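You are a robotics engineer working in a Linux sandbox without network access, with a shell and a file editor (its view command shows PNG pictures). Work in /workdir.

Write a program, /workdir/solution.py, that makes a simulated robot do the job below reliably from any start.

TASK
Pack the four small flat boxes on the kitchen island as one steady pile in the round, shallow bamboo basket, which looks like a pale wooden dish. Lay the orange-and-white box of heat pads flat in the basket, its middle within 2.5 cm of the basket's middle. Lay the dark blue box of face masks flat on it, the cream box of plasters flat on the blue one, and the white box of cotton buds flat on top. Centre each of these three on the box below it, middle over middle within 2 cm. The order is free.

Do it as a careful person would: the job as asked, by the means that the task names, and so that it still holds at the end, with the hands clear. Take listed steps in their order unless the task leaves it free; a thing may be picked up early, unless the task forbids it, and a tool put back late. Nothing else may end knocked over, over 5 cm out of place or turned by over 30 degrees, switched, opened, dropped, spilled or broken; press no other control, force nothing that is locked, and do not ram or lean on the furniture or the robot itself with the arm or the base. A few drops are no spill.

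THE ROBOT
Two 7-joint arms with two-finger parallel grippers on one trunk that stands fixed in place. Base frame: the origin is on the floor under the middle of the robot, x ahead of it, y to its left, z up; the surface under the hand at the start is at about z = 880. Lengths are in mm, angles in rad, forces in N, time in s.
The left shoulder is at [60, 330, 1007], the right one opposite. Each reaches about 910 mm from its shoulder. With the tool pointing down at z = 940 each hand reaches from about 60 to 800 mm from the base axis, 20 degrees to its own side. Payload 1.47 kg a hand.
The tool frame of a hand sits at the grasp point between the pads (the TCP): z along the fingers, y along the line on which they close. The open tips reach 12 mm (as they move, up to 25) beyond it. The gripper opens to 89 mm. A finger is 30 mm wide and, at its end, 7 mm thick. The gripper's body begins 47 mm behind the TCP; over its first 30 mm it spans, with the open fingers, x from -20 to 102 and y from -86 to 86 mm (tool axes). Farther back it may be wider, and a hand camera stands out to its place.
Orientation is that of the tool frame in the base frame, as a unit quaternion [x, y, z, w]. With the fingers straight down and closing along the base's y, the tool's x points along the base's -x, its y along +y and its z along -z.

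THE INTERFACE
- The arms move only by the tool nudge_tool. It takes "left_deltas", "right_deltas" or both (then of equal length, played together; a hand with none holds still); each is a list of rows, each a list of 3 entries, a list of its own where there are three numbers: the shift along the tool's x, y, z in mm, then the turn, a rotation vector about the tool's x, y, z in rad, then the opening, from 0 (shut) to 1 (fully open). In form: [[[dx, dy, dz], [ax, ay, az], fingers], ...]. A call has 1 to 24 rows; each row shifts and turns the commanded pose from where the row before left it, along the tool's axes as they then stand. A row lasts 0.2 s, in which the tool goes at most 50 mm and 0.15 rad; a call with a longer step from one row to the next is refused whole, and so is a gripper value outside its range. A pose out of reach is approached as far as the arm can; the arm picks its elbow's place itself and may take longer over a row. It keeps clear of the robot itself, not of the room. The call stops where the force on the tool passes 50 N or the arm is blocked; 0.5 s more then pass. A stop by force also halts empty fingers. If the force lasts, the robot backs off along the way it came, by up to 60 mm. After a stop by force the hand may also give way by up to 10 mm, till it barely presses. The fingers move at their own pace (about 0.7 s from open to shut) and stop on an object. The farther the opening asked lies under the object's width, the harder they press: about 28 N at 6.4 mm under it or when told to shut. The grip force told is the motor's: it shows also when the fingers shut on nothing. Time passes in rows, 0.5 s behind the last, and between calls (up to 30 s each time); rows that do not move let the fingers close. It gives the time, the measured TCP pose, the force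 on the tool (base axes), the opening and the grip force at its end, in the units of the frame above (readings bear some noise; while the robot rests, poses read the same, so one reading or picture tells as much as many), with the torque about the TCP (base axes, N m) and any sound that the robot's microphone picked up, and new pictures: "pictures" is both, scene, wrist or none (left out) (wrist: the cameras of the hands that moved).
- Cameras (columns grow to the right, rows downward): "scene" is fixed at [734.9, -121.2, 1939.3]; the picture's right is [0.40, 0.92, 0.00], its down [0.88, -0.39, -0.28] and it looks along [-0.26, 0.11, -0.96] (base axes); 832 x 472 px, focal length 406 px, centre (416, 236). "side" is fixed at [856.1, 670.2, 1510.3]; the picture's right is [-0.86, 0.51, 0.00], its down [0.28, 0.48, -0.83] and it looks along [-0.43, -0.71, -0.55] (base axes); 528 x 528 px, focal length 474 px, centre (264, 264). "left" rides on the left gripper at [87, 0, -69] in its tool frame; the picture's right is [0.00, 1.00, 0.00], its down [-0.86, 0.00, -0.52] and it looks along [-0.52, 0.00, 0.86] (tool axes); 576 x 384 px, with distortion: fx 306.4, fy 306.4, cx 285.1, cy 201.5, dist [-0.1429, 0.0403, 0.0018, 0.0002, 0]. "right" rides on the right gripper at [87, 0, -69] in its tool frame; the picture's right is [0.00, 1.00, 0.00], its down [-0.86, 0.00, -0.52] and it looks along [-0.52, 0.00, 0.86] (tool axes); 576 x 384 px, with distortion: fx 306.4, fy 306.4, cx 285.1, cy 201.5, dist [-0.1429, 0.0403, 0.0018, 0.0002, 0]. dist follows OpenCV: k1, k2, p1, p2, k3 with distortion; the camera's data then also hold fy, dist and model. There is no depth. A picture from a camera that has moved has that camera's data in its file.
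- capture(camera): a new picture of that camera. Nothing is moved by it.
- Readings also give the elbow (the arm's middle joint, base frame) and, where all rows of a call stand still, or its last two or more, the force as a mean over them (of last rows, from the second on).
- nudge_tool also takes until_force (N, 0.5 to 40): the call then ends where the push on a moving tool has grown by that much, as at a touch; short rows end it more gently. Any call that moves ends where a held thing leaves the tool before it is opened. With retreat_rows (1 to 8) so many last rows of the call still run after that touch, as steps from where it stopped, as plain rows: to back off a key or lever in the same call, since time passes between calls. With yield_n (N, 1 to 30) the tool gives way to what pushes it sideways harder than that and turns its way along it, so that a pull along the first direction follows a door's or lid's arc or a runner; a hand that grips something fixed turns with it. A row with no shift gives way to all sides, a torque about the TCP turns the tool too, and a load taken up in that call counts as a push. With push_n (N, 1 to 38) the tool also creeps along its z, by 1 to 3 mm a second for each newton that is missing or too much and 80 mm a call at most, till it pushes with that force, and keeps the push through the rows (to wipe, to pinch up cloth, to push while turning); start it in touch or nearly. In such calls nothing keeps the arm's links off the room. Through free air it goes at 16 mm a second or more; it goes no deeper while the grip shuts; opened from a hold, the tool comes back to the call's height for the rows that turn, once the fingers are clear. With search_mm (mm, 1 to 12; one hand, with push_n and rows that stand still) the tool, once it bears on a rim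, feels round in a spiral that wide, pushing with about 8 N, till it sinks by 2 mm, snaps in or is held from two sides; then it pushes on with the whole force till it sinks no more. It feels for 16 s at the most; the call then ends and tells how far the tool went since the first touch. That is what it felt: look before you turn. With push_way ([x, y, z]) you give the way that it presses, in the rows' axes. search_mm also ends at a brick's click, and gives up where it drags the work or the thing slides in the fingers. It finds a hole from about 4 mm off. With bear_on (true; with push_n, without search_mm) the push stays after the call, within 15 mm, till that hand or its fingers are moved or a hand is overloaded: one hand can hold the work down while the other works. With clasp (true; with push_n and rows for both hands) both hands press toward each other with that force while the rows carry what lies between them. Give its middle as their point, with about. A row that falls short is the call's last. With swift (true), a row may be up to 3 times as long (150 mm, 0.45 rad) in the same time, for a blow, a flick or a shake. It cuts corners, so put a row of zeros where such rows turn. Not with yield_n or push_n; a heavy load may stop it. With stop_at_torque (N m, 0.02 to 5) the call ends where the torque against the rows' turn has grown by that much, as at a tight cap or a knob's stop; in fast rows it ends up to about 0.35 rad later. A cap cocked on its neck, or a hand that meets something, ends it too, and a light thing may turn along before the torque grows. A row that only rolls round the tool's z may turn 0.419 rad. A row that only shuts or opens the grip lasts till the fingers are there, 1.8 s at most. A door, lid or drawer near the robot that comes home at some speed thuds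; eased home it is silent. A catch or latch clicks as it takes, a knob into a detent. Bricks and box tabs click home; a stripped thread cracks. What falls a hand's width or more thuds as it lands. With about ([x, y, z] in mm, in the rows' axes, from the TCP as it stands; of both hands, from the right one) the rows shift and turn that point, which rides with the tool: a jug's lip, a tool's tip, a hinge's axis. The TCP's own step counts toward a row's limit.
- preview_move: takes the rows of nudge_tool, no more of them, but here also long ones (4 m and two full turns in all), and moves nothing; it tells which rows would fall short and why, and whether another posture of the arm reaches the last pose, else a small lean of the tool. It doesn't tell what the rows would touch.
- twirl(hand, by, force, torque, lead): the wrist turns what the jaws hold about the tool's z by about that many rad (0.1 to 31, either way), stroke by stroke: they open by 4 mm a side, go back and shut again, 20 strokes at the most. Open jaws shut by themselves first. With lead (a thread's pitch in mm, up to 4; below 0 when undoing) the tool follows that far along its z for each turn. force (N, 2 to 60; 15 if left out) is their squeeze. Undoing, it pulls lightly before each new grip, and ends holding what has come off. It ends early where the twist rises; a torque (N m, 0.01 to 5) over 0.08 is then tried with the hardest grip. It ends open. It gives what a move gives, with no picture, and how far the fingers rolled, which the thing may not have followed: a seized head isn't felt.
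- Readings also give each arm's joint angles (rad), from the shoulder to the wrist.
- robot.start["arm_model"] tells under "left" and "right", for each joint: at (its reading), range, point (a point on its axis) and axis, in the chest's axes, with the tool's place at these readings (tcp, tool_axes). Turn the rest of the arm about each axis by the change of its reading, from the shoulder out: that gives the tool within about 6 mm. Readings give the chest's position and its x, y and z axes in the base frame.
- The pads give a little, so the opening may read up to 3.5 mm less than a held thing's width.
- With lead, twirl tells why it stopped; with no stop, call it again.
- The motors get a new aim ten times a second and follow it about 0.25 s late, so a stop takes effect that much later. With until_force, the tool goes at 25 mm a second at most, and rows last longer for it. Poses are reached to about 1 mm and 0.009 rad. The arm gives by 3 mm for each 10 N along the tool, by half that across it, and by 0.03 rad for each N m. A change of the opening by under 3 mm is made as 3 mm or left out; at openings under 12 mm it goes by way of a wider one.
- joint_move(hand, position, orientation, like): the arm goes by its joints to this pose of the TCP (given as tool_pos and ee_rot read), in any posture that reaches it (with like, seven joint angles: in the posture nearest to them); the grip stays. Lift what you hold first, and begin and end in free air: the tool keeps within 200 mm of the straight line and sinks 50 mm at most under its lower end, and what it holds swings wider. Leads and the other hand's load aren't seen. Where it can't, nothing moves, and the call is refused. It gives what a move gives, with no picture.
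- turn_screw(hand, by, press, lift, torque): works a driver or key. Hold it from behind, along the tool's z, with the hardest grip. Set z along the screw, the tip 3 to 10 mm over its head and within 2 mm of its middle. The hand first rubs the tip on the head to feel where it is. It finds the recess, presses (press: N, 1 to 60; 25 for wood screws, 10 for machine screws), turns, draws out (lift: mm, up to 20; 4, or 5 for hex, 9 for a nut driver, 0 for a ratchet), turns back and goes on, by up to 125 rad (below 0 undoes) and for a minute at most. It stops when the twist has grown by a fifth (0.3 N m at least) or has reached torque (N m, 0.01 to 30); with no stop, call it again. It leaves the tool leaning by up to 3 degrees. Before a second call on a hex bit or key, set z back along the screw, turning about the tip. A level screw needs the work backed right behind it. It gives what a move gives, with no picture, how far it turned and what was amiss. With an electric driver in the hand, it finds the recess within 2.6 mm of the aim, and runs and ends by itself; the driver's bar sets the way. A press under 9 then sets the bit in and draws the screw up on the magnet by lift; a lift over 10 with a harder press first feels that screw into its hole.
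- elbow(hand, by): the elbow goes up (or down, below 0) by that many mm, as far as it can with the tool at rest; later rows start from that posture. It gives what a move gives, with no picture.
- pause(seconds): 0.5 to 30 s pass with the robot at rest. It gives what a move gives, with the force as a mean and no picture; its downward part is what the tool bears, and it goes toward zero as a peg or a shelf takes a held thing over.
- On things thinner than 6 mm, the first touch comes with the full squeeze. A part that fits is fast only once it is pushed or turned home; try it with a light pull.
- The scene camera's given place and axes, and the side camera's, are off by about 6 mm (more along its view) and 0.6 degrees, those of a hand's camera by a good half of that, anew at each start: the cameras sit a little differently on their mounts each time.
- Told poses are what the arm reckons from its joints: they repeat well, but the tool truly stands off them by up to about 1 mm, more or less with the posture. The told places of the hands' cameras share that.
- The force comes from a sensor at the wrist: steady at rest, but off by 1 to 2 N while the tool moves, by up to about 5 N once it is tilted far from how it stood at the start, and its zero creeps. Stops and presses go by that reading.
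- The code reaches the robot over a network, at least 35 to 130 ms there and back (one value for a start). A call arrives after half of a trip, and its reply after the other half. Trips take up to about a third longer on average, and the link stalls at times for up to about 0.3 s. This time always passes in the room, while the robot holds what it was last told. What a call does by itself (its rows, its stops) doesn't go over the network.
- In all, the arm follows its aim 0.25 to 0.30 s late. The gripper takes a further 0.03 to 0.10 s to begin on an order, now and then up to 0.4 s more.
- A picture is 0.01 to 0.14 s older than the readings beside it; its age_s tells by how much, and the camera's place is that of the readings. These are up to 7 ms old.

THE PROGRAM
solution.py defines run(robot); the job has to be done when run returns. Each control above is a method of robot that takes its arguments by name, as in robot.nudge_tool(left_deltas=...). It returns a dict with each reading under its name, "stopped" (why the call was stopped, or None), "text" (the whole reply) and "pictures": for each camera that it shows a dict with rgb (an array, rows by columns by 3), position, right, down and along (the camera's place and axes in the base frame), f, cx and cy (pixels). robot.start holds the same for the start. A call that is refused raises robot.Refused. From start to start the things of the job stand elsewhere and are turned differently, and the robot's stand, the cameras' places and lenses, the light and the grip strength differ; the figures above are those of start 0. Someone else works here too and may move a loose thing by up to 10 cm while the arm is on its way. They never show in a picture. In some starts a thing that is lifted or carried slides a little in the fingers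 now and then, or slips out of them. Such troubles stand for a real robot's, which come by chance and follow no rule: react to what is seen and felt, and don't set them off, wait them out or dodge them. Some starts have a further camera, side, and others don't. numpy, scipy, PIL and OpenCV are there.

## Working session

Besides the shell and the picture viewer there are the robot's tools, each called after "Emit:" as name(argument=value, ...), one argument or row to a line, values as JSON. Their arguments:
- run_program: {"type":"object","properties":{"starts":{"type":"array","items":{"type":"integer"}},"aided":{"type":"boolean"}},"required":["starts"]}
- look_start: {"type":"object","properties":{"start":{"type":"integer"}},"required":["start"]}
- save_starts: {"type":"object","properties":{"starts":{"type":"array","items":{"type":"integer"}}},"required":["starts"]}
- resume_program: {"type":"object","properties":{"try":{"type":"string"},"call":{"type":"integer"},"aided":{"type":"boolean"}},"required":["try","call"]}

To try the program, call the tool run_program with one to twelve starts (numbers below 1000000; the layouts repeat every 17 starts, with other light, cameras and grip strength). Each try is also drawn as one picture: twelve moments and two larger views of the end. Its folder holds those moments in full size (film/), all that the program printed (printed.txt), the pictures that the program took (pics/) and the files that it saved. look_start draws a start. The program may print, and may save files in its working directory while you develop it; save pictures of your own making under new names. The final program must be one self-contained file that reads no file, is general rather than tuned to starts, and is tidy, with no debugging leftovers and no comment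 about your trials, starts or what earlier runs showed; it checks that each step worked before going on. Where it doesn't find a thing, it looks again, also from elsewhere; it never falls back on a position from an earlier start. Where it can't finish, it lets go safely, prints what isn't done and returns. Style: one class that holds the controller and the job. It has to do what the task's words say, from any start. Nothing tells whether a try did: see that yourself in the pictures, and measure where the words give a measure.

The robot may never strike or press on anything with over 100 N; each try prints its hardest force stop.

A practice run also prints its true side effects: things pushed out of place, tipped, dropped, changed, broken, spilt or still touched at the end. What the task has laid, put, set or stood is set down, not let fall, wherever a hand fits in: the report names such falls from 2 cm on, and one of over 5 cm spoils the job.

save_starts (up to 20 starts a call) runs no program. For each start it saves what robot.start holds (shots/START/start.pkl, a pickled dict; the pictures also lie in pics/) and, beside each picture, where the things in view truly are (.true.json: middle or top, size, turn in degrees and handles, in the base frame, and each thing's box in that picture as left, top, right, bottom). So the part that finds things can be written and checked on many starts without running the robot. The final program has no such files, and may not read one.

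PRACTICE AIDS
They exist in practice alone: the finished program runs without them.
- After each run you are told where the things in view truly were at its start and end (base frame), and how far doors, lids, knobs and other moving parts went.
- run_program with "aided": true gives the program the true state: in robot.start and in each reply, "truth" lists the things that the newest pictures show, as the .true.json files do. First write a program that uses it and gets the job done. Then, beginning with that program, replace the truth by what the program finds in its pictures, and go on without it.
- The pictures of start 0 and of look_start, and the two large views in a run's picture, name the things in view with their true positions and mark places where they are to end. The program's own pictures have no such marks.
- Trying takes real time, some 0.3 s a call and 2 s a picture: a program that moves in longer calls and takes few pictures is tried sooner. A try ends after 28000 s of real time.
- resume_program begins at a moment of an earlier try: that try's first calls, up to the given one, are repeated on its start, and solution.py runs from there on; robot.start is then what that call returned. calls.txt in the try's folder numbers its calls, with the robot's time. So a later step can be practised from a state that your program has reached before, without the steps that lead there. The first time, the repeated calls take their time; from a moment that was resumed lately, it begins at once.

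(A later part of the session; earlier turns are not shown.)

```bash
cd /workdir && cat main.py | sed -n 421,1000p
```

```text
            shift, turn = np.split(end - start, 2)
            count = int(max(np.linalg.norm(shift) / step, np.linalg.norm(turn) / 0.115)) + 1
            for point in np.linspace(start, end, count + 1)[1:]:
                turned = Rotation.from_euler("ZYX", point[3:]).as_matrix() @ DOWN
                rows.append((rotation.T @ (point[:3] - position),
                             Rotation.from_matrix(rotation.T @ turned).as_rotvec()))
                position, rotation = point[:3], turned
        return rows

    def move(self, *poses):
        """Go through the poses in free air, and make sure that the last one is reached."""
        for path in (poses, poses[-1:]):
            stopped = self.play(self.rows(path, 25 if self.held else 40) + [np.zeros((2, 3))])
            if stopped:
                raise RuntimeError(stopped)
            position, rotation = self.pose()
            miss = np.linalg.norm(position - poses[-1][0])
            if miss < 3 and Rotation.from_matrix(rotation.T @ poses[-1][1]).magnitude() < 0.03:
                return
        if miss > 8:
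            raise RuntimeError(f"the {self.hand} hand fell {miss:.0f} mm short")

    def feel(self, goal, step, slack):
        """Go to a pose or till something is felt; give the distance that is left.

        A stop more than slack short of the pose counts only if it comes again at the same place.
        """
        left = np.inf
        for _ in range(4):
            stopped = self.play(self.rows([goal], step), until_force=3.0)
            before, left = left, np.linalg.norm(goal[0] - self.pose()[0])
            if not stopped or left < slack or before - left < 2:
                break
        return left

    def set_opening(self, opening):
        self.opening[self.hand] = opening
        self.play([np.zeros((2, 3))])

    def gripping(self):
        return abs(self.width() - HELD_WIDTH) < 3.5 and self.readings[self.hand + "_grasp_force"] > 3

    def skyline(self):
        return max([BASKET_TOP] + [self.corners(box)[:, 2].max() for box in self.boxes.values()])

    def travel(self, goal):
        """Take the empty hand to a pose, over the top of everything."""
        position, rotation = self.pose()
        safe = self.skyline() + 45
        path = []
        if position[2] < safe:
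            lifted = position + UP * (safe - position[2])
            backed = position + rotation[:, 2] * (safe - position[2]) / rotation[2, 2]
            path.append((lifted if self.reaches(self.hand, lifted, rotation) else backed, rotation))
        if goal[0][2] < safe:
            path.append((goal[0] + goal[1][:, 2] * (safe - goal[0][2]) / goal[1][2, 2], goal[1]))
        self.move(*path, goal)

    def park(self):
        if self.hand:
            self.travel((np.array(PARK[self.hand]), self.turn("z", 30) @ DOWN))
            self.hand = None

    def use(self, hand):
        if hand != self.hand:
            self.park()
            self.hand = hand

    def nearest_hand(self, point):
        return min(HANDS, key=lambda hand: self.apart(point, self.shoulder[hand]))

    def look_at(self, point, heading, distance=150.0):
        """A picture of a point from above, with the camera side of the hand at about a heading."""
        bearing = np.degrees(self.bearing(self.hand, point))
        self.opening[self.hand] = FULL_OPENING
        for way, tilt in itertools.product((heading, bearing), range(12, 64, 4)):
            rotation = self.turn("z", way) @ self.turn("y", -tilt) @ DOWN
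            pose = (point - distance * rotation[:, 2], rotation)
            if self.reaches(self.hand, *pose):
                self.travel(pose)
                return self.look()
        raise RuntimeError("a place to be looked at is out of reach")

    # Keeping track of the things

    def note_basket(self, middle):
        """Take a new place for the basket; what is piled in it has gone along with it."""
        if self.basket is not None and self.apart(middle, self.basket) > 8:
            for name in self.pile:
                self.boxes[name]["centre"] = self.boxes[name]["centre"] + middle - self.basket
        self.basket = middle

    def note_box(self, box):
        name = box["name"]
        if name in self.pile and not self.in_basket(box):
            del self.pile[self.pile.index(name):]
        if name not in self.pile:
            self.boxes[name] = box

    def note_all(self, view, names, basket):
        """Search a whole picture; a rough place replaces a known one only if it is far from it."""
        middle = self.find_basket(view, WORK_MIDDLE, WORK_HALF) if basket else None
        if middle is not None and (self.basket is None or self.apart(middle, self.basket) > 25):
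            self.note_basket(middle)
        for name in names:
            box = self.find_box(view, name, WORK_MIDDLE, WORK_HALF)
            known = self.boxes.get(name)
            if box and (not known or self.apart(box["centre"], known["centre"]) > 25):
                self.note_box(box)

    def missing(self):
        held = self.held and self.held["name"]
        return [name for name in ORDER if name not in self.boxes and name != held]

    def survey(self):
        """Find everything from overhead, and from other sides whatever is still missing."""
        held = self.held and self.held["name"]
        self.note_all(self.capture("scene"), [name for name in ORDER if name != held], True)
        if "side" in self.robot.start["pictures"] and (self.missing() or self.basket is None):
            self.note_all(self.capture("side"), self.missing(), self.basket is None)

    def sweep(self, name):
        """Pass a hand camera over the work area till the basket and this box are found."""
        places = [np.array([x, y, TABLE + HEIGHT]) for x, y in
                  ((540, 0), (350, 120), (480, 280), (700, -200), (540, -260), (780, -30), (760, -400))]
        for place in places:
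            if self.basket is not None and name in self.boxes:
                return
            self.use(self.nearest_hand(place))
            view = self.look_at(place, np.degrees(self.bearing(self.hand, place)), 250)
            self.note_all(view, self.missing(), self.basket is None)
            box = name not in self.boxes and self.find_fallen_box(view, name, place)
            if box:
                self.note_box(box)
        if self.basket is None or name not in self.boxes:
            raise RuntimeError("the basket isn't found" if self.basket is None else f"the {name} aren't found")

    def locate(self, name):
        """Measure a box, and what lies round it, with the hand that is to take it."""
        rough = self.boxes[name]
        hand, frame, _ = self.choose_hand(rough)
        self.use(hand)
        top = np.r_[rough["centre"][:2], rough["centre"][2] + HALF[2]]
        for swing, distance in ((0, 150), (0, 240), (45, 200), (-45, 200)):
            view = self.look_at(top, self.heading(frame) + swing, distance)
            box = self.find_again(view, rough, 130) or self.find_fallen_box(view, name, top)
            if box:
                self.boxes[name] = box
                self.note_neighbours(view, box)
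                return box
        del self.boxes[name]
        raise RuntimeError(f"the {name} aren't where they were")

    def note_neighbours(self, view, box):
        if self.apart(box["centre"], self.basket) < 230:
            middle = self.find_basket(view, self.basket, (30, 30), least_seen=0.35)
            if middle is not None:
                self.note_basket(middle)
        for other in list(self.boxes.values()):
            loose = other["name"] not in self.pile + [box["name"]]
            if loose and self.apart(other["centre"], box["centre"]) < 180:
                self.boxes[other["name"]] = self.find_again(view, other, 30) or other

    def support(self, level):
        """The point on which the box of this level of the pile belongs."""
        below = self.boxes[self.pile[level - 1]]["centre"] if level else self.basket
        return np.r_[below[:2], BASKET_FLOOR + level * HEIGHT]

    def well_laid(self, box, level):
        offset = box["centre"] - UP * HALF[2] - self.support(level)
        return self.lean(box["frame"]) < 4 and abs(offset[2]) < 7 and np.hypot(*offset[:2]) < CENTRED

    def inspect(self):
        """Look into the basket; a top box that doesn't lie well no longer counts as piled."""
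        self.use(self.hand or self.nearest_hand(self.basket))
        heading = self.heading(self.pose()[1])
        top = None
        for swing, distance in ((0, 150), (-35, 200), (35, 200)):
            point = self.support(len(self.pile))
            view = self.look_at(np.r_[point[:2], max(point[2], BASKET_TOP)], heading + swing, distance)
            middle = self.find_basket(view, self.basket, (120, 120), least_seen=0.45)
            if middle is not None:
                self.note_basket(middle)
            if self.pile:
                top = self.find_again(view, self.boxes[self.pile[-1]], 100) or top
            if middle is not None and (top or not self.pile):
                break
        if self.pile:
            name = self.pile[-1]
            self.boxes[name] = top or self.boxes[name]
            if not (top and self.well_laid(top, len(self.pile) - 1)):
                self.pile.pop()
                print(f"The {name} don't lie well and will be laid again.")

    # Taking a box

    def lay_frame(self, hand, grasp, point, heading):
        """A level frame, near a heading, in which a hand can hold a box over a point."""
        bearing = np.degrees(self.bearing(hand, point))
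        now = bearing + (self.heading(self.pose()[1]) - bearing if hand == self.hand else 0)
        ways = sorted((heading, heading + 180), key=lambda way: -np.cos(np.radians(way - now)))
        for way in ways + [bearing, bearing + 180]:
            frame = self.turn("z", way)
            rotation = frame @ grasp
            if self.reaches(hand, np.r_[point[:2], self.skyline() + CARRY_GAP + 25], rotation):
                return frame
        return None

    def choose_hand(self, box):
        """The hand, the box's frame as that hand meets it, and the least tilt that is in reach."""
        choices = []
        for hand, flip in itertools.product(HANDS, (0, 180)):
            frame = box["frame"] @ self.turn("z", flip)
            for tilt in range(0, 52, 3):
                grasp = self.turn("y", -tilt) @ DOWN
                if (self.reaches(hand, box["centre"] + 55 * frame[:, 2], frame @ grasp)
                        and self.lay_frame(hand, grasp, self.basket, self.heading(frame)) is not None):
                    cost = (tilt + self.lean(frame @ grasp) + 30 * (frame[0, 0] < 0)
                            + 0.05 * self.apart(box["centre"], self.shoulder[hand]))
                    choices.append((cost, hand, frame, grasp))
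                    break
        if not choices:
            raise RuntimeError(f"the {box['name']} are out of reach")
        return min(choices, key=lambda choice: choice[0])[1:]

    def plan_grasp(self, box, frame, grasp):
        """The room for the fingers, the TCP's place and the opening of the best grasp."""
        rotation = frame @ grasp
        body = np.array(BODY)
        shut = np.vstack(self.finger_points(HELD_WIDTH))
        depth = -(shut @ grasp.T)[:, 2].min() + 3 - HALF[2]
        plans = []
        for along, rise in itertools.product((0, -8, 8, -16, 16, -24, 24), (0, 3, 6, 10, 14)):
            position = box["centre"] + frame @ (along, 0, depth + rise)
            tips = position + shut @ rotation.T
            fits = min(tips[:, 2].min() - TABLE, self.gaps(tips, box["name"]).min())
            for opening in (FULL_OPENING, 84, 80, 77):
                points = np.vstack([*self.finger_points(opening), body, body * (1, -1, 1)])
                room = min(self.gaps(position + points @ rotation.T, box["name"]).min(),
                           opening / 2 - HALF[1], 7 if fits > 1.5 else fits - 1.5)
                merit = room - 0.08 * abs(along) - 0.3 * rise - 0.01 * opening
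                plans.append((merit, room, position, opening))
        return max(plans, key=lambda plan: (plan[1] >= LEAST_ROOM, plan[0]))[1:]

    def slide_clear(self, box, frame, grasp):
        """Draw a box by its top, as short a way as gives the fingers room beside it."""
        outline = np.linspace(self.corners(box)[:, None], self.corners(box)[None], 9).reshape(-1, 3)
        now = min(self.gaps(outline, box["name"]).min(), 5)
        slides = []
        for distance, way in itertools.product((14, 22, 40), range(0, 360, 45)):
            shift = frame @ self.turn("z", way) @ (distance, 0, 0)
            if all(self.gaps(outline + shift * part, box["name"]).min() >= now - 1 for part in (0.5, 1)):
                room, position, _ = self.plan_grasp(dict(box, centre=box["centre"] + shift), frame, grasp)
                slides.append((room - 0.15 * distance - 0.3 * position[2], room, shift))
        _, room, shift = max(slides, key=lambda slide: slide[0], default=(0, 0, None))
        if room < LEAST_ROOM:
            return False
        rotation = frame @ grasp
        tips = np.vstack(self.finger_points(35)) @ rotation.T
        lowest = tips[tips[:, 2] < tips[:, 2].min() + 1].mean(0)
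        contact = box["centre"] + UP * HALF[2] - lowest
        self.opening[self.hand] = 35
        self.move((contact + UP * 30, rotation))
        seen = self.find_again(self.look(), box, 20)
        if seen and self.apart(seen["centre"], box["centre"]) < 10:
            if self.feel((contact - UP * 6, rotation), 3, 11) < 12:
                count = int(np.linalg.norm(shift) / 4) + 1
                rows = [np.zeros((2, 3))] * 2 + [(rotation.T @ shift / count, np.zeros(3))] * count
                self.play(rows, push_n=3.5, push_way=(rotation.T @ -UP).tolist())
                self.boxes[box["name"]] = dict(box, centre=box["centre"] + shift)
        self.play(self.rows([(self.pose()[0] + UP * 30, rotation)], 15))
        return True

    def reach_round(self, box, frame, grasp):
        """Bring the open fingers round a box, checking on the way that it is still there."""
        name, rotation, normal = box["name"], frame @ grasp, frame[:, 2]
        _, position, opening = self.plan_grasp(box, frame, grasp)
        self.opening[self.hand] = opening
        above = max(40.0, 55.0 - (box["centre"][2] - HALF[2] - TABLE))
        self.move((position + normal * above - 25 * rotation[:, 2], rotation),
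                  (position + normal * above, rotation))
        seen = self.find_again(self.look(), box, 25)
        if not seen or np.linalg.norm(seen["centre"] - box["centre"]) > 8:
            return False
        position = position + seen["centre"] - box["centre"]
        if abs((position - self.pose()[0]) @ frame[:, 1]) > 1.5:
            self.move((position + normal * above, rotation))
        left = self.feel((position, rotation), 6, 3)
        there = self.fit(self.look(), seen, FLAT_MOVE)
        unmoved = there["score"] > 0.5 and self.apart(there["centre"], seen["centre"]) < 6
        if unmoved and left < 5:
            self.boxes[name] = seen
            return True
        if unmoved:
            self.snags += [self.pose()[0] + rotation @ finger[:6].mean(0)
                           for finger in self.finger_points(opening + 7)]
        self.move((self.pose()[0] + normal * above, rotation))
        return False

    def pick(self, name):
        self.snags, slides = [], 0
        for _ in range(6):
            box = self.locate(name)
            hand, frame, grasp = self.choose_hand(box)
            if hand != self.hand:
                continue
            room = self.plan_grasp(box, frame, grasp)[0]
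            if room < LEAST_ROOM and self.on_table(box) and slides < 2:
                slides += 1
                if self.slide_clear(box, frame, grasp):
                    continue
            if self.reach_round(box, frame, grasp):
                break
        else:
            raise RuntimeError(f"the fingers can't get round the {name}")
        self.snags = []
        self.set_opening(GRIP_OPENING)
        if not self.gripping():
            self.set_opening(self.opening[self.hand])
        if not self.gripping():
            raise RuntimeError(f"the grip on the {name} failed")
        box = self.boxes.pop(name)
        if self.on_table(box):
            self.spots.insert(0, dict(box, frame=frame))
        position, rotation = self.pose()
        self.held = dict(name=name, centre=rotation.T @ (box["centre"] - position) * (1, 0, 1),
                         frame=grasp.T @ self.turn("z", 0 if box["frame"][:, 0] @ frame[:, 0] > 0 else 180))

    # Laying a box

    def held_box(self):
        position, rotation = self.pose()
        return dict(name=self.held["name"], centre=position + rotation @ self.held["centre"],
                    frame=rotation @ self.held["frame"])

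    def look_past_box(self):
        """Measure how the box now sits in the hand; give the picture with the box masked."""
        view = self.look()
        position, rotation = self.pose()
        x, y, z = rotation.T
        moves = np.array([np.r_[x, 0, 0, 0], np.r_[y, 0, 0, 0], np.r_[z, 0, 0, 0], np.r_[0, 0, 0, y]])
        box, best = self.held_box(), dict(score=0.0)
        for swing, sink in itertools.product((0, 10, -10, 22, -22), (0, 6, 12, 18)):
            guess = dict(box, centre=box["centre"] - UP * sink,
                         frame=Rotation.from_rotvec(np.radians(swing) * y).as_matrix() @ box["frame"])
            best = max(best, self.fit(view, guess, moves), key=lambda fit: fit["score"])
            if best["score"] > 0.8:
                break
        if best["score"] > GOOD_MATCH:
            self.held.update(centre=rotation.T @ (best["centre"] - position), frame=rotation.T @ best["frame"])
        self.hide(view, self.corners(self.held_box()))
        return view

    def holding(self, bottom, frame):
        """The tool's pose that has the held box in a frame, with the middle of its underside at bottom."""
        rotation = frame @ self.held["frame"].T
        return bottom + UP * HALF[2] - rotation @ self.held["centre"], rotation

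    def carry(self, bottom, frame):
        """Carry the held box to a place, as low as is clear of everything on the way."""
        box = self.held_box()
        start = np.r_[box["centre"][:2], self.corners(box)[:, 2].min()]
        high = self.skyline() + CARRY_GAP
        near = [other for other in self.boxes.values() if self.apart(other["centre"], start) < 190]
        first = max([BASKET_TOP] + [self.corners(other)[:, 2].max() for other in near]) + 10
        position, rotation = self.pose()
        path = [(position + UP * (first - start[2]), rotation)] if start[2] < first else []
        way = np.linspace(start, bottom, 11)
        early = next((point for point in way[1:5] if self.apart(point, self.basket) < 210), way[5])
        if self.apart(start, bottom) > 30:
            path += [self.holding(np.r_[point[:2], high], frame) for point in (early, bottom)]
        self.move(*path, self.holding(bottom, frame))

    def set_down(self, bottom, frame, slack=4.0):
        """Lower the held box till it rests at about this place, and only then let it go."""
        beyond = 9.0
        left = self.feel(self.holding(bottom - UP * beyond, frame), 3, beyond + 4)
        if left > beyond + slack:
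            self.look_past_box()
        box = self.held_box()
        rests = self.readings["stopped"] and abs(box["centre"][2] - HALF[2] - bottom[2]) < slack + 2
        if not rests:
            self.move((self.pose()[0] + UP * 20, self.pose()[1]))
            return False
        self.let_go()
        return True

    def let_go(self):
        box, self.held = self.held_box(), None
        self.boxes[box["name"]] = box
        self.set_opening(min(FULL_OPENING, HELD_WIDTH + 16))
        position, rotation = self.pose()
        self.move((position + UP * 32, rotation))

    def see_support(self, view):
        """Measure what the held box is to lie on; tell whether that is seen and in order."""
        if not self.pile:
            middle = self.find_basket(view, self.basket, (110, 110), least_seen=0.3)
            if middle is not None:
                self.note_basket(middle)
            return middle is not None
        known = self.boxes[self.pile[-1]]
        top = self.find_again(view, known, 25)
        if not top or self.lean(top["frame"]) > 4 or np.linalg.norm(top["centre"] - known["centre"]) > 10:
            return False
        self.boxes[top["name"]] = top
        return True

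    def held_frame(self, point, heading):
        """The held box's frame for laying it at a point."""
        flip = self.turn("z", 0 if self.held["frame"][0, 0] > 0 else 180)
        frame = self.lay_frame(self.hand, (self.held["frame"] @ flip).T, point, heading)
        if frame is None:
            raise RuntimeError(f"the place for the {self.held['name']} is out of reach")
        return frame @ flip

    def lay_on_pile(self):
        name, level = self.held["name"], len(self.pile)
        below = self.boxes[self.pile[-1]] if self.pile else self.held_box()
        frame = self.held_frame(self.support(level), self.heading(below["frame"]))
        rotation = self.holding(self.support(level), frame)[1]
        short = self.turn("z", self.heading(rotation))[:, 0] * (66 + self.lean(rotation) if level else 20)
        self.carry(np.r_[(self.support(level) - short)[:2], self.skyline() + CARRY_GAP], frame)
        if not self.see_support(self.look_past_box()):
            raise RuntimeError(f"what the {name} are to lie on isn't as it was")
        for _ in range(3):
            aim = self.support(level)
            over = self.holding(np.r_[aim[:2], self.skyline() + CARRY_GAP], frame)
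            self.move(over, self.holding(aim + UP * (14 if level else 35), frame))
            middle = self.find_basket(self.look_past_box(), self.basket, (110, 110), least_seen=0.3)
            if middle is not None and self.apart(middle, self.basket) > 10:
                break
            self.move(self.holding(aim + UP * 12, frame))
            if self.set_down(aim, frame):
                self.pile.append(name)
                return
        raise RuntimeError(f"the {name} find no rest in the basket")

    def put_aside(self):
        """Set the held box down on a free place where a box has lain before."""
        name = self.held["name"]
        for spot in sorted(self.spots, key=lambda spot: self.apart(spot["centre"], self.pose()[0])):
            bottom = np.r_[spot["centre"][:2], TABLE]
            outline = self.grid(bottom + UP * 5, spot["frame"], (50, 55), 5, 0)
            if self.gaps(outline, name).min() < 0 or self.apart(bottom, self.basket) < 172:
                continue
            try:
                frame = self.held_frame(bottom, self.heading(spot["frame"]))
            except RuntimeError:
                continue
            self.carry(np.r_[bottom[:2], BASKET_TOP + 10], frame)
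            self.look_past_box()
            if self.set_down(bottom, frame, slack=10):
                return
        raise RuntimeError(f"there is no free place for the {name}")

    # The job

    def next_box(self):
        """The box that the pile needs next, unless one has to be got out of the way first."""
        wanted = ORDER[len(self.pile)]
        astray = [box for name, box in self.boxes.items() if name not in self.pile
                  and (self.in_basket(box) or not self.on_table(box))]
        return max(astray, key=lambda box: box["centre"][2])["name"] if astray else wanted

    def step(self):
        """Lay one more box, or clear one away; tell whether the pile is finished."""
        if len(self.pile) == len(ORDER):
            self.park()
            basket = self.basket
            self.survey()
            if self.basket is basket:
                return len(self.pile) == len(ORDER)
        else:
            self.sweep(ORDER[len(self.pile)] if self.basket is None else self.next_box())
            name = self.next_box()
            self.pick(name)
            if name == ORDER[len(self.pile)] == self.next_box():
                self.lay_on_pile()
            else:
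                self.put_aside()
        self.inspect()
        return False

    def recover(self):
        """Get the hand empty and clear, and find out how things stand."""
        if self.held:
            self.survey()
            self.put_aside()
        elif self.hand:
            self.set_opening(max(self.opening[self.hand], 80))
        self.park()
        self.survey()
        if self.basket is not None and not any(
                self.in_basket(box) for name, box in self.boxes.items() if name not in self.pile):
            self.inspect()

    def let_go_safely(self):
        if self.held:
            position, rotation = self.pose()
            self.feel((np.r_[position[:2], TABLE + 10], rotation), 4, 0)
            self.let_go()
        self.park()

    def run(self):
        failures = (RuntimeError, self.robot.Refused)
        upset = True
        for hand in HANDS:
            self.use(hand)
        for _ in range(ATTEMPTS):
            try:
                if upset:
                    self.recover()
                upset = False
                if self.step():
                    print("Done: the four boxes are piled in the basket.")
                    return
            except failures as failure:
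                print(f"Trying again: {failure}.")
                upset = True
        try:
            self.let_go_safely()
        except failures as failure:
            print(f"The hand isn't clear: {failure}.")
        print("Not done:", ", ".join(ORDER[len(self.pile):]) or "the last check of the pile")


def run(robot):
    Packer(robot).run()
```

```bash
cd /workdir && cat build.py debug_tail.py common.py sheet.py; ls; ls runs
```

```text
import sys,textwrap
s=open('main.py').read().replace('@@PRINTS@@','\n'.join(textwrap.wrap(open('tpl.b64').read(),96)))
open('packer.py','w').write(s)
if 'debug' in sys.argv: s+=open('debug_tail.py').read()
open('solution.py','w').write(s)


def run(robot):
    import pickle, time, traceback
    log = []
    class Spy:
        Refused = robot.Refused
        start = robot.start
        def __getattr__(s, k):
            def call(**kw):
                r = getattr(robot, k)(**kw)
                if 'pictures' in r and r['pictures']: log.append((k, {a: b for a, b in r.items() if a != 'text'}, dict(P.readings, pictures=None, text=None), P.held and dict(P.held), len(P.pile)))
                n[0] += 1
                return r
            return call
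    n = [0]; out = open('trace.txt', 'w')
    def fmt(x):
        if isinstance(x, dict) and 'centre' in x: return f"<{x['name']} {np.round(x['centre'],1).tolist()} h{Packer.heading(x['frame']):.0f} l{Packer.lean(x['frame']):.1f} s{x.get('score',0):.2f}>"
        if isinstance(x, dict): return 'view'
        if isinstance(x, np.ndarray): return str(np.round(x, 1).tolist()) if x.ndim == 1 else f"R(h{Packer.heading(x):.0f} l{Packer.lean(x):.0f})"
        if isinstance(x, (tuple, list)): return '(' + ', '.join(fmt(y) for y in x) + ')'
        if isinstance(x, float): return f'{x:.1f}'
        return str(x)
    def trace(name, extra=None):
        f = getattr(Packer, name)
        def g(self, *a, **k):
            try: r = f(self, *a, **k)
            except Exception as e:
                print(n[0], self.readings['time_s'], name, fmt(a), 'RAISED', repr(e), file=out, flush=True); raise
            print(n[0], self.readings['time_s'], name, fmt(a), '->', fmt(r), extra(self) if extra else '', file=out, flush=True)
            return r
        setattr(Packer, name, g)
    for m in ('find_basket', 'find_box', 'find_fallen_box', 'choose_hand', 'slide_clear', 'reach_round', 'pick', 'set_down', 'lay_on_pile', 'put_aside', 'inspect', 'recover', 'sweep'): trace(m)
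    trace('feel', lambda s: f"{s.readings[s.hand+'_force']} {str(s.readings['stopped'])[:18]}")
    trace('look_past_box', lambda s: fmt(s.held))
    f0 = Packer.reach_round
    def rr(self, *a):
        print('   plan', fmt(self.plan_grasp(*a)), file=out); return f0(self, *a)
    Packer.reach_round = rr
    P = Packer(Spy())
    try: P.run()
    finally: pickle.dump((robot.start, log), open('shots.pkl', 'wb'))
import json,glob,pickle,os
import numpy as np
def load(s):
    d=pickle.load(open(f'/workdir/shots/{s}/start.pkl','rb'))
    th={}
    for f in glob.glob(f'/workdir/shots/{s}/pics/*.true.json'):
        for t in json.load(open(f))['things']: th.setdefault(t['name'],t)
    return d,th
NAMES=['heat pads box','face masks box','plasters box','cotton buds box']
def starts(): return sorted(map(int,os.listdir('/workdir/shots')))
def project(pic,pts):
    d=np.asarray(pts,float)-pic['position']
    z=d@pic['along']; x=d@pic['right']/z; y=d@pic['down']/z
    if 'dist' in pic:
        k1,k2,p1,p2,k3=pic['dist']; r=x*x+y*y; k=1+r*(k1+r*(k2+r*k3))
        x,y=x*k+2*p1*x*y+p2*(r+2*x*x), y*k+p1*(r+2*y*y)+2*p2*x*y
    return np.stack([pic['cx']+pic['f']*x,pic['cy']+pic.get('fy',pic['f'])*y],-1)
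import sys,pickle,cv2,numpy as np
def sheet(ims,path,cols=3,size=(576,384),labels=None):
    out=[]
    for k,i in enumerate(ims):
        i=cv2.resize(i,size,interpolation=cv2.INTER_AREA).copy()
        if labels: cv2.putText(i,labels[k],(5,18),0,.6,(0,255,0),2)
        out.append(i)
    while len(out)%cols: out.append(np.zeros_like(out[0]))
    cv2.imwrite(path,np.vstack([np.hstack(out[i:i+cols]) for i in range(0,len(out),cols)])[...,::-1])
aided1.py
build.py
common.py
data.py
debug_tail.py
main.py
mktpl.py
mktpl2.py
mktpl3.py
packer.py
percep.py
pics
runs
sheet.py
shots
solution.py
start0
t_b0.py
t_b1.py
t_fing.py
t_fing2.py
t_fing3.py
t_scene.py
tabl.py
tpl.b64
viz
003_start15
004_start0
004_start10
004_start11
004_start15
004_start5
004_start7
005_start15
006_start15
007_start11
```

```bash
cd /workdir && python3 build.py debug
```

```text
(no output)
```

Emit:
run_program(
  starts=[0,15,11],
)

```text
start 0: the program ran to its end; ended at 133 s after 80 calls; force stops 0; side effects: none; picture: runs/008_start0/film.png
truly, at the start (base frame, mm): heat pads box middle [426.0, 231.0, 894.0], turned 135.0 degrees; fruit basket top [587.0, -7.0, 885.0], turned 135.0 degrees; face masks box middle [315.0, 124.0, 894.0], turned 135.0 degrees; plasters box middle [745.0, -121.0, 894.0], turned 135.0 degrees; cotton buds box middle [754.0, -346.0, 894.0], turned 135.0 degrees; mandarin peel middle [565.0, 255.0, 884.0], turned 135.0 degrees; carrot top middle [619.0, 202.0, 894.0], turned 175.0 degrees; bamboo basket middle [587.0, -7.0, 904.0], turned 135.0 degrees; cabbage core middle [671.0, 149.0, 896.0], turned -145.0 degrees; utensil top drawer middle [481.0, 0.0, 748.0], slid to 0.0 (shut 0.0, open 276.0)
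truly, at the end (base frame, mm): heat pads box middle [590.0, -4.0, 899.0], turned 135.0 degrees; fruit basket top [587.0, -7.0, 885.0], turned 135.0 degrees; face masks box middle [591.0, -4.0, 927.0], turned 135.0 degrees; plasters box middle [592.0, -3.0, 955.0], turned 135.0 degrees; cotton buds box middle [594.0, -2.0, 983.0], turned 135.0 degrees; mandarin peel middle [565.0, 255.0, 884.0], turned 135.0 degrees
truly, parts that move: utensil top drawer slides from 0 (shut) to 276 (open) mm: 0 at the start, 0 to 0 on the way, 0 at the end; utensil second drawer slides from 0 (shut) to 276 (open) mm: 0 at the start, 0 to 0 on the way, 0 at the end; seasoning top drawer slides from 0 (shut) to 276 (open) mm: 0 at the start, 0 to 0 on the way, 0 at the end
Done: the four boxes are piled in the basket.

start 15: the program ran to its end; ended at 132 s after 80 calls; force stops 0; side effects: none; picture: runs/008_start15/film.png
truly, at the start (base frame, mm): heat pads box middle [370.0, 175.0, 894.0], turned 135.0 degrees; fruit basket top [587.0, 64.0, 885.0], turned 135.0 degrees; face masks box middle [464.0, 348.0, 894.0], turned 135.0 degrees; plasters box middle [861.0, -153.0, 894.0], turned 135.0 degrees; cotton buds box middle [748.0, -225.0, 894.0], turned 135.0 degrees; bamboo basket middle [587.0, 64.0, 904.0], turned 135.0 degrees; mandarin peel middle [565.0, 325.0, 884.0], turned 135.0 degrees; carrot top middle [619.0, 272.0, 894.0], turned 175.0 degrees; cabbage core middle [671.0, 220.0, 896.0], turned -145.0 degrees; utensil top drawer middle [481.0, 71.0, 748.0], slid to 0.0 (shut 0.0, open 276.0)
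truly, at the end (base frame, mm): heat pads box middle [590.0, 66.0, 899.0], turned 135.0 degrees; fruit basket top [587.0, 64.0, 885.0], turned 135.0 degrees; face masks box middle [592.0, 67.0, 927.0], turned 136.0 degrees; plasters box middle [589.0, 65.0, 955.0], turned 135.0 degrees; cotton buds box middle [591.0, 65.0, 983.0], turned 135.0 degrees; mandarin peel middle [565.0, 325.0, 884.0], turned 135.0 degrees; carrot top middle [619.0, 272.0, 894.0], turned 175.0 degrees
truly, parts that move: utensil top drawer slides from 0 (shut) to 276 (open) mm: 0 at the start, 0 to 0 on the way, 0 at the end; utensil second drawer slides from 0 (shut) to 276 (open) mm: 0 at the start, 0 to 0 on the way, 0 at the end; vacuum keeper lid turns from 0 (shut) to 100 (open) degrees: -0 at the start, -0 to -0 on the way, -0 at the end; vacuum pump slides from 0 (shut) to 34 (open) mm: -0 at the start, -0 to -0 on the way, -0 at the end; release valve button slides from 0 (shut) to 3 (open) mm: -0 at the start, -0 to -0 on the way, -0 at the end; seasoning top drawer slides from 0 (shut) to 276 (open) mm: 0 at the start, 0 to 0 on the way, 0 at the end
Done: the four boxes are piled in the basket.

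start 11: the program ran to its end; ended at 218 s after 123 calls; force stops 0; side effects: none; picture: runs/008_start11/film.png
truly, at the start (base frame, mm): heat pads box middle [265.0, 151.0, 894.0], turned 135.0 degrees; fruit basket top [569.0, 40.0, 885.0], turned -44.0 degrees; face masks box middle [412.0, 155.0, 894.0], turned 135.0 degrees; plasters box middle [694.0, -67.0, 894.0], turned 135.0 degrees; cotton buds box middle [815.0, -249.0, 894.0], turned 135.0 degrees; bamboo basket middle [569.0, 40.0, 904.0], turned -44.0 degrees; mandarin peel middle [565.0, 325.0, 884.0], turned 135.0 degrees; carrot top middle [619.0, 272.0, 894.0], turned 175.0 degrees; cabbage core middle [671.0, 220.0, 896.0], turned -145.0 degrees; utensil top drawer middle [481.0, 71.0, 748.0], slid to 0.0 (shut 0.0, open 276.0)
truly, at the end (base frame, mm): heat pads box middle [571.0, 42.0, 899.0], turned 135.0 degrees; fruit basket top [569.0, 40.0, 885.0], turned -44.0 degrees; face masks box middle [572.0, 42.0, 927.0], turned 134.0 degrees; plasters box middle [574.0, 43.0, 955.0], turned 134.0 degrees; cotton buds box middle [576.0, 45.0, 983.0], turned 134.0 degrees; mandarin peel middle [565.0, 325.0, 884.0], turned 135.0 degrees; carrot top middle [619.0, 272.0, 894.0], turned 175.0 degrees
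truly, parts that move: utensil top drawer slides from 0 (shut) to 276 (open) mm: 0 at the start, 0 to 0 on the way, 0 at the end; utensil second drawer slides from 0 (shut) to 276 (open) mm: 0 at the start, 0 to 0 on the way, 0 at the end; seasoning top drawer slides from 0 (shut) to 276 (open) mm: 0 at the start, 0 to 0 on the way, 0 at the end; tableware top drawer slides from 0 (shut) to 276 (open) mm: 0 at the start, 0 to 0 on the way, 0 at the end
Trying again: what the cotton buds are to lie on isn't as it was.
Trying again: what the cotton buds are to lie on isn't as it was.
Done: the four boxes are piled in the basket.
```

```bash
cd /workdir && cut -c1-260 runs/008_start11/trace.txt; ls runs/008_start11 runs/008_start11/pics | head -60
```

```text
5 14.0 find_basket (view, [560.0, 0.0, 908.0], (440, 520)) -> [567.5, 50.0, 924.0] 
5 14.0 find_box (view, heat pads, [560.0, 0.0, 908.0], (440, 520)) -> <heat pads [259.5, 159.4, 894.0] h46 l0.0 s0.93> 
5 14.0 find_box (view, face masks, [560.0, 0.0, 908.0], (440, 520)) -> <face masks [407.9, 165.3, 894.0] h46 l0.0 s0.90> 
5 14.0 find_box (view, plasters, [560.0, 0.0, 908.0], (440, 520)) -> <plasters [694.8, -56.5, 894.0] h46 l0.0 s0.86> 
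5 14.0 find_box (view, cotton buds, [560.0, 0.0, 908.0], (440, 520)) -> <cotton buds [818.0, -237.7, 894.0] h45 l0.0 s0.87> 
7 20.9 find_basket (view, [567.5, 50.0, 924.0], (120, 120)) -> [569.0, 39.5, 924.0] 
7 20.9 inspect () -> None 
7 20.9 recover () -> None 
7 20.9 sweep (heat pads) -> None 
7 20.9 choose_hand (<heat pads [259.5, 159.4, 894.0] h46 l0.0 s0.93>) -> (left, R(h46 l0), R(h0 l0)) 
9 23.7 find_box (view, heat pads, [259.5, 159.4, 908.0], (130, 130)) -> <heat pads [265.7, 151.3, 894.0] h45 l0.0 s0.97> 
9 23.7 find_box (view, face masks, [407.9, 165.3, 908.0], (30, 30)) -> <face masks [411.9, 154.5, 894.0] h45 l0.0 s0.94> 
9 23.7 choose_hand (<heat pads [265.7, 151.3, 894.0] h45 l0.0 s0.97>) -> (left, R(h45 l0), R(h0 l0)) 
   plan (7.0, [265.7, 151.3, 901.7], 84)
11 26.1 find_box (view, heat pads, [265.7, 151.3, 908.0], (25, 25)) -> <heat pads [265.7, 151.2, 894.0] h45 l0.0 s0.93> 
12 29.3 feel (([265.7, 151.2, 901.7], R(h45 l0)), 6, 3) -> 1.5 [0.2, 0.0, 0.3] None
13 29.3 reach_round (<heat pads [265.7, 151.3, 894.0] h45 l0.0 s0.97>, R(h45 l0), R(h0 l0)) -> True 
14 31.1 pick (heat pads) -> None 
16 35.5 look_past_box () -> view <heat pads [-5.5, 0.4, 13.0] h-0 l2.2 s0.00>
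16 35.5 find_basket (view, [569.0, 39.5, 924.0], (110, 110)) -> [567.5, 39.5, 924.0] 
18 38.6 look_past_box () -> view <heat pads [-5.5, 0.6, 13.0] h-0 l2.2 s0.00>
18 38.6 find_basket (view, [567.5, 39.5, 924.0], (110, 110)) -> [567.5, 39.5, 924.0] 
20 43.2 feel (([570.7, 43.4, 903.2], R(h45 l2)), 3, 13.0) -> 7.1 [0.3, -0.2, -0.4] stopped in row 7 (
22 45.2 set_down ([567.5, 39.5, 885.0], R(h45 l0)) -> True 
22 45.2 lay_on_pile () -> None 
24 46.8 find_basket (view, [567.5, 39.5, 924.0], (120, 120)) -> [569.0, 39.5, 924.0] 
24 46.8 find_box (view, heat pads, [567.8, 39.3, 911.1], (100, 100)) -> <heat pads [570.7, 42.9, 899.0] h45 l0.0 s0.97> 
24 46.8 inspect () -> None 
24 46.8 sweep (face masks) -> None 
24 46.8 choose_hand (<face masks [411.9, 154.5, 894.0] h45 l0.0 s0.94>) -> (left, R(h45 l0), R(h0 l0)) 
26 49.3 find_box (view, face masks, [411.9, 154.5, 908.0], (130, 130)) -> <face masks [412.5, 155.4, 894.0] h45 l0.0 s0.99> 
26 49.3 find_basket (view, [569.0, 39.5, 924.0], (30, 30)) -> [569.0, 38.0, 924.0] 
26 49.3 choose_hand (<face masks [412.5, 155.4, 894.0] h45 l0.0 s0.99>) -> (left, R(h45 l0), R(h0 l0)) 
   plan (7.0, [412.5, 155.4, 901.7], 84)
28 51.4 find_box (view, face masks, [412.5, 155.4, 908.0], (25, 25)) -> <face masks [412.7, 155.4, 894.0] h44 l0.0 s0.98> 
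29 54.5 feel (([412.7, 155.4, 901.7], R(h45 l0)), 6, 3) -> 0.2 [0.3, -0.3, 0.0] None
30 54.5 reach_round (<face masks [412.5, 155.4, 894.0] h45 l0.0 s0.99>, R(h45 l0), R(h0 l0)) -> True 
31 56.3 pick (face masks) -> None 
33 59.5 look_past_box () -> view <face masks [-2.0, -0.2, 9.5] h0 l0.4 s0.00>
33 59.5 find_box (view, heat pads, [570.7, 42.9, 913.0], (25, 25)) -> <heat pads [570.8, 41.9, 899.0] h44 l0.0 s0.88> 
35 61.6 look_past_box () -> view <face masks [-2.0, -0.0, 9.4] h0 l0.6 s0.00>
35 61.6 find_basket (view, [569.0, 38.0, 924.0], (110, 110)) -> [567.5, 39.5, 924.0] 
37 65.4 feel (([572.2, 43.2, 927.4], R(h45 l1)), 3, 13.0) -> 8.0 [0.3, 0.0, 1.0] stopped in row 8 (
39 67.4 set_down ([570.8, 41.9, 913.0], R(h45 l0)) -> True 
39 67.4 lay_on_pile () -> None 
41 69.2 find_basket (view, [569.0, 38.0, 924.0], (120, 120)) -> [569.0, 39.5, 924.0] 
41 69.2 find_box (view, face masks, [571.1, 40.8, 939.9], (100, 100)) -> <face masks [572.4, 42.5, 927.0] h44 l0.0 s0.98> 
41 69.2 inspect () -> None 
41 69.2 sweep (plasters) -> None 
41 69.2 choose_hand (<plasters [694.8, -56.5, 894.0] h46 l0.0 s0.86>) -> (right, R(h46 l0), R(h0 l6)) 
44 76.8 find_box (view, plasters, [694.8, -56.5, 908.0], (130, 130)) -> <plasters [694.0, -67.5, 894.0] h45 l0.0 s0.97> 
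44 76.8 find_basket (view, [569.0, 39.5, 924.0], (30, 30)) -> [569.0, 39.5, 924.0] 
44 76.8 choose_hand (<plasters [694.0, -67.5, 894.0] h45 l0.0 s0.97>) -> (right, R(h45 l0), R(h0 l3)) 
46 79.0 find_box (view, plasters, [694.0, -67.5, 908.0], (20, 20)) -> <plasters [693.9, -67.7, 894.0] h45 l0.0 s0.82> 
47 82.5 feel (([698.8, -62.8, 926.4], R(h45 l3)), 3, 11) -> 7.0 [-0.3, -0.5, 0.3] stopped in row 12 
49 85.9 slide_clear (<plasters [694.0, -67.5, 894.0] h45 l0.0 s0.97>, R(h45 l0), R(h0 l3)) -> True 
49 85.9 choose_hand (<plasters [709.5, -83.2, 894.0] h45 l0.0 s0.97>) -> (right, R(h45 l0), R(h0 l6)) 
51 87.8 find_box (view, plasters, [709.5, -83.2, 908.0], (130, 130)) -> <plasters [708.9, -82.1, 894.0] h45 l0.0 s0.96> 
51 87.8 find_basket (view, [569.0, 39.5, 924.0], (30, 30)) -> [569.0, 39.5, 924.0] 
51 87.8 choose_hand (<plasters [708.9, -82.1, 894.0] h45 l0.0 s0.96>) -> (right, R(h45 l0), R(h0 l6)) 
   plan (7.0, [708.9, -82.1, 903.3], 84)
53 89.8 find_box (view, plasters, [708.9, -82.1, 908.0], (25, 25)) -> <plasters [709.0, -82.0, 894.0] h45 l0.0 s0.86> 
54 93.0 feel (([709.0, -82.0, 903.3], R(h45 l6)), 6, 3) -> 0.4 [-0.1, 0.1, -0.3] None
55 93.0 reach_round (<plasters [708.9, -82.1, 894.0] h45 l0.0 s0.96>, R(h45 l0), R(h0 l6)) -> True 
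56 94.8 pick (plasters) -> None 
58 98.2 look_past_box () -> view <plasters [-4.5, 0.1, 22.5] h-0 l5.6 s0.00>
58 98.2 find_box (view, face masks, [572.4, 42.5, 941.0], (25, 25)) -> <face masks [572.3, 41.0, 927.0] h44 l0.0 s0.78> 
60 101.7 look_past_box () -> view <plasters [-4.5, 0.1, 22.5] h-0 l5.6 s0.00>
60 101.7 find_basket (view, [569.0, 39.5, 924.0], (110, 110)) -> [569.0, 39.5, 924.0] 
62 106.3 feel (([573.9, 42.7, 968.8], R(h44 l6)), 3, 13.0) -> 6.0 [0.0, 0.4, 0.4] stopped in row 7 (
64 108.7 set_down ([572.3, 41.0, 941.0], R(h44 l0)) -> True 
64 108.7 lay_on_pile () -> None 
66 110.3 find_basket (view, [569.0, 39.5, 924.0], (120, 120)) -> [569.0, 39.5, 924.0] 
66 110.3 find_box (view, plasters, [572.4, 41.0, 966.0], (100, 100)) -> <plasters [574.2, 42.8, 955.0] h44 l0.0 s0.97> 
66 110.3 inspect () -> None 
66 110.3 sweep (cotton buds) -> None 
66 110.3 choose_hand (<cotton buds [818.0, -237.7, 894.0] h45 l0.0 s0.87>) -> (right, R(h45 l0), R(h0 l27)) 
68 113.8 find_box (view, cotton buds, [818.0, -237.7, 908.0], (130, 130)) -> <cotton buds [815.0, -249.1, 894.0] h45 l0.0 s0.95> 
68 113.8 choose_hand (<cotton buds [815.0, -249.1, 894.0] h45 l0.0 s0.95>) -> (right, R(h45 l0), R(h0 l24)) 
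   plan (7.0, [815.0, -249.1, 906.6], 84)
70 116.0 find_box (view, cotton buds, [815.0, -249.1, 908.0], (25, 25)) -> <cotton buds [815.2, -249.1, 894.0] h45 l0.0 s0.95> 
71 119.2 feel (([815.2, -249.1, 906.6], R(h45 l24)), 6, 3) -> 0.9 [-0.5, -0.5, -0.4] None
72 119.2 reach_round (<cotton buds [815.0, -249.1, 894.0] h45 l0.0 s0.95>, R(h45 l0), R(h0 l24)) -> True 
73 121.0 pick (cotton buds) -> None 
75 125.8 look_past_box () -> view <cotton buds [-5.4, -0.0, 13.3] h0 l25.3 s0.00>
75 125.8 find_box (view, plasters, [574.2, 42.8, 969.0], (25, 25)) -> None 
75 125.8 lay_on_pile () RAISED RuntimeError("what the cotton buds are to lie on isn't as it was")
76 125.8 find_basket (view, [560.0, 0.0, 908.0], (440, 520)) -> [567.5, 50.0, 924.0] 
76 125.8 find_box (view, heat pads, [560.0, 0.0, 908.0], (440, 520)) -> None 
76 125.8 find_box (view, face masks, [560.0, 0.0, 908.0], (440, 520)) -> None 
76 125.8 find_box (view, plasters, [560.0, 0.0, 908.0], (440, 520)) -> None 
78 132.0 look_past_box () -> view <cotton buds [-5.3, -0.0, 13.3] h0 l24.9 s0.00>
79 137.1 feel (([412.1, 154.9, 899.3], R(h45 l25)), 3, 13.0) -> 7.5 [-0.2, -0.3, 0.2] stopped in row 22 
81 139.0 set_down ([412.7, 155.4, 880.0], R(h45 l0)) -> True 
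81 139.0 put_aside () -> None 
83 143.7 find_basket (view, [560.0, 0.0, 908.0], (440, 520)) -> [567.5, 50.0, 924.0] 
83 143.7 find_box (view, heat pads, [560.0, 0.0, 908.0], (440, 520)) -> None 
83 143.7 find_box (view, face masks, [560.0, 0.0, 908.0], (440, 520)) -> None 
83 143.7 find_box (view, plasters, [560.0, 0.0, 908.0], (440, 520)) -> <plasters [571.9, 57.0, 894.0] h45 l0.0 s0.65> 
83 143.7 find_box (view, cotton buds, [560.0, 0.0, 908.0], (440, 520)) -> <cotton buds [408.0, 166.1, 894.0] h46 l0.0 s0.83> 
85 150.2 find_basket (view, [569.0, 39.5, 924.0], (120, 120)) -> [567.5, 39.5, 924.0] 
85 150.2 find_box (view, plasters, [574.2, 42.8, 969.0], (100, 100)) -> <plasters [573.6, 43.7, 955.0] h44 l0.0 s0.97> 
85 150.2 inspect () -> None 
85 150.2 recover () -> None 
85 150.2 sweep (cotton buds) -> None 
85 150.2 choose_hand (<cotton buds [412.4, 155.3, 892.5] h45 l0.2 s0.00>) -> (left, R(h45 l0), R(h0 l0)) 
87 152.7 find_box (view, cotton buds, [412.4, 155.3, 906.5], (130, 130)) -> <cotton buds [412.7, 156.7, 894.0] h44 l0.0 s0.96> 
87 152.7 find_basket (view, [567.5, 39.5, 924.0], (30, 30)) -> [569.0, 39.5, 924.0] 
87 152.7 choose_hand (<cotton buds [412.7, 156.7, 894.0] h44 l0.0 s0.96>) -> (left, R(h44 l0), R(h0 l0)) 
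   plan (7.0, [412.7, 156.7, 901.7], 84)
89 154.8 find_box (view, cotton buds, [412.7, 156.7, 908.0], (25, 25)) -> <cotton buds [412.7, 156.3, 894.0] h44 l0.0 s0.91> 
90 158.0 feel (([412.7, 156.3, 901.7], R(h44 l0)), 6, 3) -> 0.2 [0.3, 0.2, 0.0] None
91 158.0 reach_round (<cotton buds [412.7, 156.7, 894.0] h44 l0.0 s0.96>, R(h44 l0), R(h0 l0)) -> True 
92 159.8 pick (cotton buds) -> None 
94 163.6 look_past_box () -> view <cotton buds [-3.4, 0.2, 10.9] h0 l0.9 s0.00>
94 163.6 find_box (view, plasters, [573.6, 43.7, 969.0], (25, 25)) -> <plasters [596.7, 64.6, 955.0] h-136 l0.0 s0.65> 
94 163.6 lay_on_pile () RAISED RuntimeError("what the cotton buds are to lie on isn't as it was")
95 163.6 find_basket (view, [560.0, 0.0, 908.0], (440, 520)) -> [567.5, 50.0, 924.0] 
95 163.6 find_box (view, heat pads, [560.0, 0.0, 908.0], (440, 520)) -> None 
95 163.6 find_box (view, face masks, [560.0, 0.0, 908.0], (440, 520)) -> None 
95 163.6 find_box (view, plasters, [560.0, 0.0, 908.0], (440, 520)) -> None 
97 170.7 look_past_box () -> view <cotton buds [-3.1, -0.2, 10.6] h0 l0.7 s0.00>
98 177.3 feel (([414.9, 157.4, 895.6], R(h45 l1)), 3, 13.0) -> 7.4 [-0.2, 0.5, 0.2] stopped in row 23 
100 179.2 set_down ([412.7, 155.4, 880.0], R(h45 l0)) -> True 
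100 179.2 put_aside () -> None 
102 182.3 find_basket (view, [560.0, 0.0, 908.0], (440, 520)) -> [567.5, 50.0, 924.0] 
102 182.3 find_box (view, heat pads, [560.0, 0.0, 908.0], (440, 520)) -> None 
102 182.3 find_box (view, face masks, [560.0, 0.0, 908.0], (440, 520)) -> None 
102 182.3 find_box (view, plasters, [560.0, 0.0, 908.0], (440, 520)) -> <plasters [571.9, 56.9, 894.0] h45 l0.0 s0.65> 
102 182.3 find_box (view, cotton buds, [560.0, 0.0, 908.0], (440, 520)) -> <cotton buds [411.2, 167.7, 894.0] h45 l0.0 s0.84> 
104 189.1 find_basket (view, [569.0, 39.5, 924.0], (120, 120)) -> [569.0, 39.5, 924.0] 
104 189.1 find_box (view, plasters, [573.6, 43.7, 969.0], (100, 100)) -> <plasters [573.7, 43.5, 955.0] h44 l0.0 s0.96> 
104 189.1 inspect () -> None 
104 189.1 recover () -> None 
104 189.1 sweep (cotton buds) -> None 
104 189.1 choose_hand (<cotton buds [413.2, 155.7, 892.4] h45 l0.1 s0.00>) -> (left, R(h45 l0), R(h0 l0)) 
106 191.4 find_box (view, cotton buds, [413.2, 155.7, 906.4], (130, 130)) -> <cotton buds [415.7, 158.0, 894.0] h44 l0.0 s0.96> 
106 191.4 find_basket (view, [569.0, 39.5, 924.0], (30, 30)) -> [569.0, 39.5, 924.0] 
106 191.4 choose_hand (<cotton buds [415.7, 158.0, 894.0] h44 l0.0 s0.96>) -> (left, R(h44 l0), R(h0 l0)) 
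   plan (7.0, [415.7, 158.0, 901.7], 84)
108 193.4 find_box (view, cotton buds, [415.7, 158.0, 908.0], (25, 25)) -> <cotton buds [415.6, 158.0, 894.0] h44 l0.0 s0.91> 
109 196.6 feel (([415.6, 158.0, 901.7], R(h44 l0)), 6, 3) -> 0.5 [0.1, -0.1, -0.1] None
110 196.6 reach_round (<cotton buds [415.7, 158.0, 894.0] h44 l0.0 s0.96>, R(h44 l0), R(h0 l0)) -> True 
111 198.2 pick (cotton buds) -> None 
113 202.0 look_past_box () -> view <cotton buds [-3.4, -0.3, 16.3] h-0 l0.7 s0.00>
113 202.0 find_box (view, plasters, [573.7, 43.5, 969.0], (25, 25)) -> <plasters [573.6, 42.7, 955.0] h44 l0.0 s0.80> 
115 205.7 look_past_box () -> view <cotton buds [-3.1, -0.0, 16.4] h-0 l0.8 s0.00>
115 205.7 find_basket (view, [569.0, 39.5, 924.0], (110, 110)) -> [569.0, 39.5, 924.0] 
117 210.2 feel (([575.7, 44.7, 990.4], R(h44 l1)), 3, 13.0) -> 6.4 [0.0, 0.1, 1.2] stopped in row 8 (
119 212.2 set_down ([573.6, 42.7, 969.0], R(h44 l0)) -> True 
119 212.2 lay_on_pile () -> None 
121 213.8 find_basket (view, [569.0, 39.5, 924.0], (120, 120)) -> [569.0, 39.5, 924.0] 
121 213.8 find_box (view, cotton buds, [573.9, 42.8, 994.4], (100, 100)) -> <cotton buds [576.7, 45.6, 983.0] h44 l0.0 s0.96> 
121 213.8 inspect () -> None 
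123 217.8 find_basket (view, [560.0, 0.0, 908.0], (440, 520)) -> [567.5, 50.0, 924.0] 
123 217.8 find_box (view, heat pads, [560.0, 0.0, 908.0], (440, 520)) -> None 
123 217.8 find_box (view, face masks, [560.0, 0.0, 908.0], (440, 520)) -> None 
123 217.8 find_box (view, plasters, [560.0, 0.0, 908.0], (440, 520)) -> None 
123 217.8 find_box (view, cotton buds, [560.0, 0.0, 908.0], (440, 520)) -> None 
runs/008_start11:
calls.txt
film
film.png
pics
printed.txt
shots.pkl
solution.py
trace.txt

runs/008_start11/pics:
000_left.json
000_left.png
000_right.json
000_right.png
000_scene.json
000_scene.png
000_side.json
000_side.png
007_scene.json
007_scene.png
010_left.json
010_left.png
012_left.json
012_left.png
015_left.json
015_left.png
017_left.json
017_left.png
021_left.json
021_left.png
024_left.json
024_left.png
031_left.json
031_left.png
034_left.json
034_left.png
036_left.json
036_left.png
039_left.json
039_left.png
043_left.json
043_left.png
045_left.json
045_left.png
052_left.json
052_left.png
056_right.json
056_right.png
059_right.json
059_right.png
065_right.json
065_right.png
068_right.json
068_right.png
070_right.json
070_right.png
074_right.json
074_right.png
077_right.json
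```

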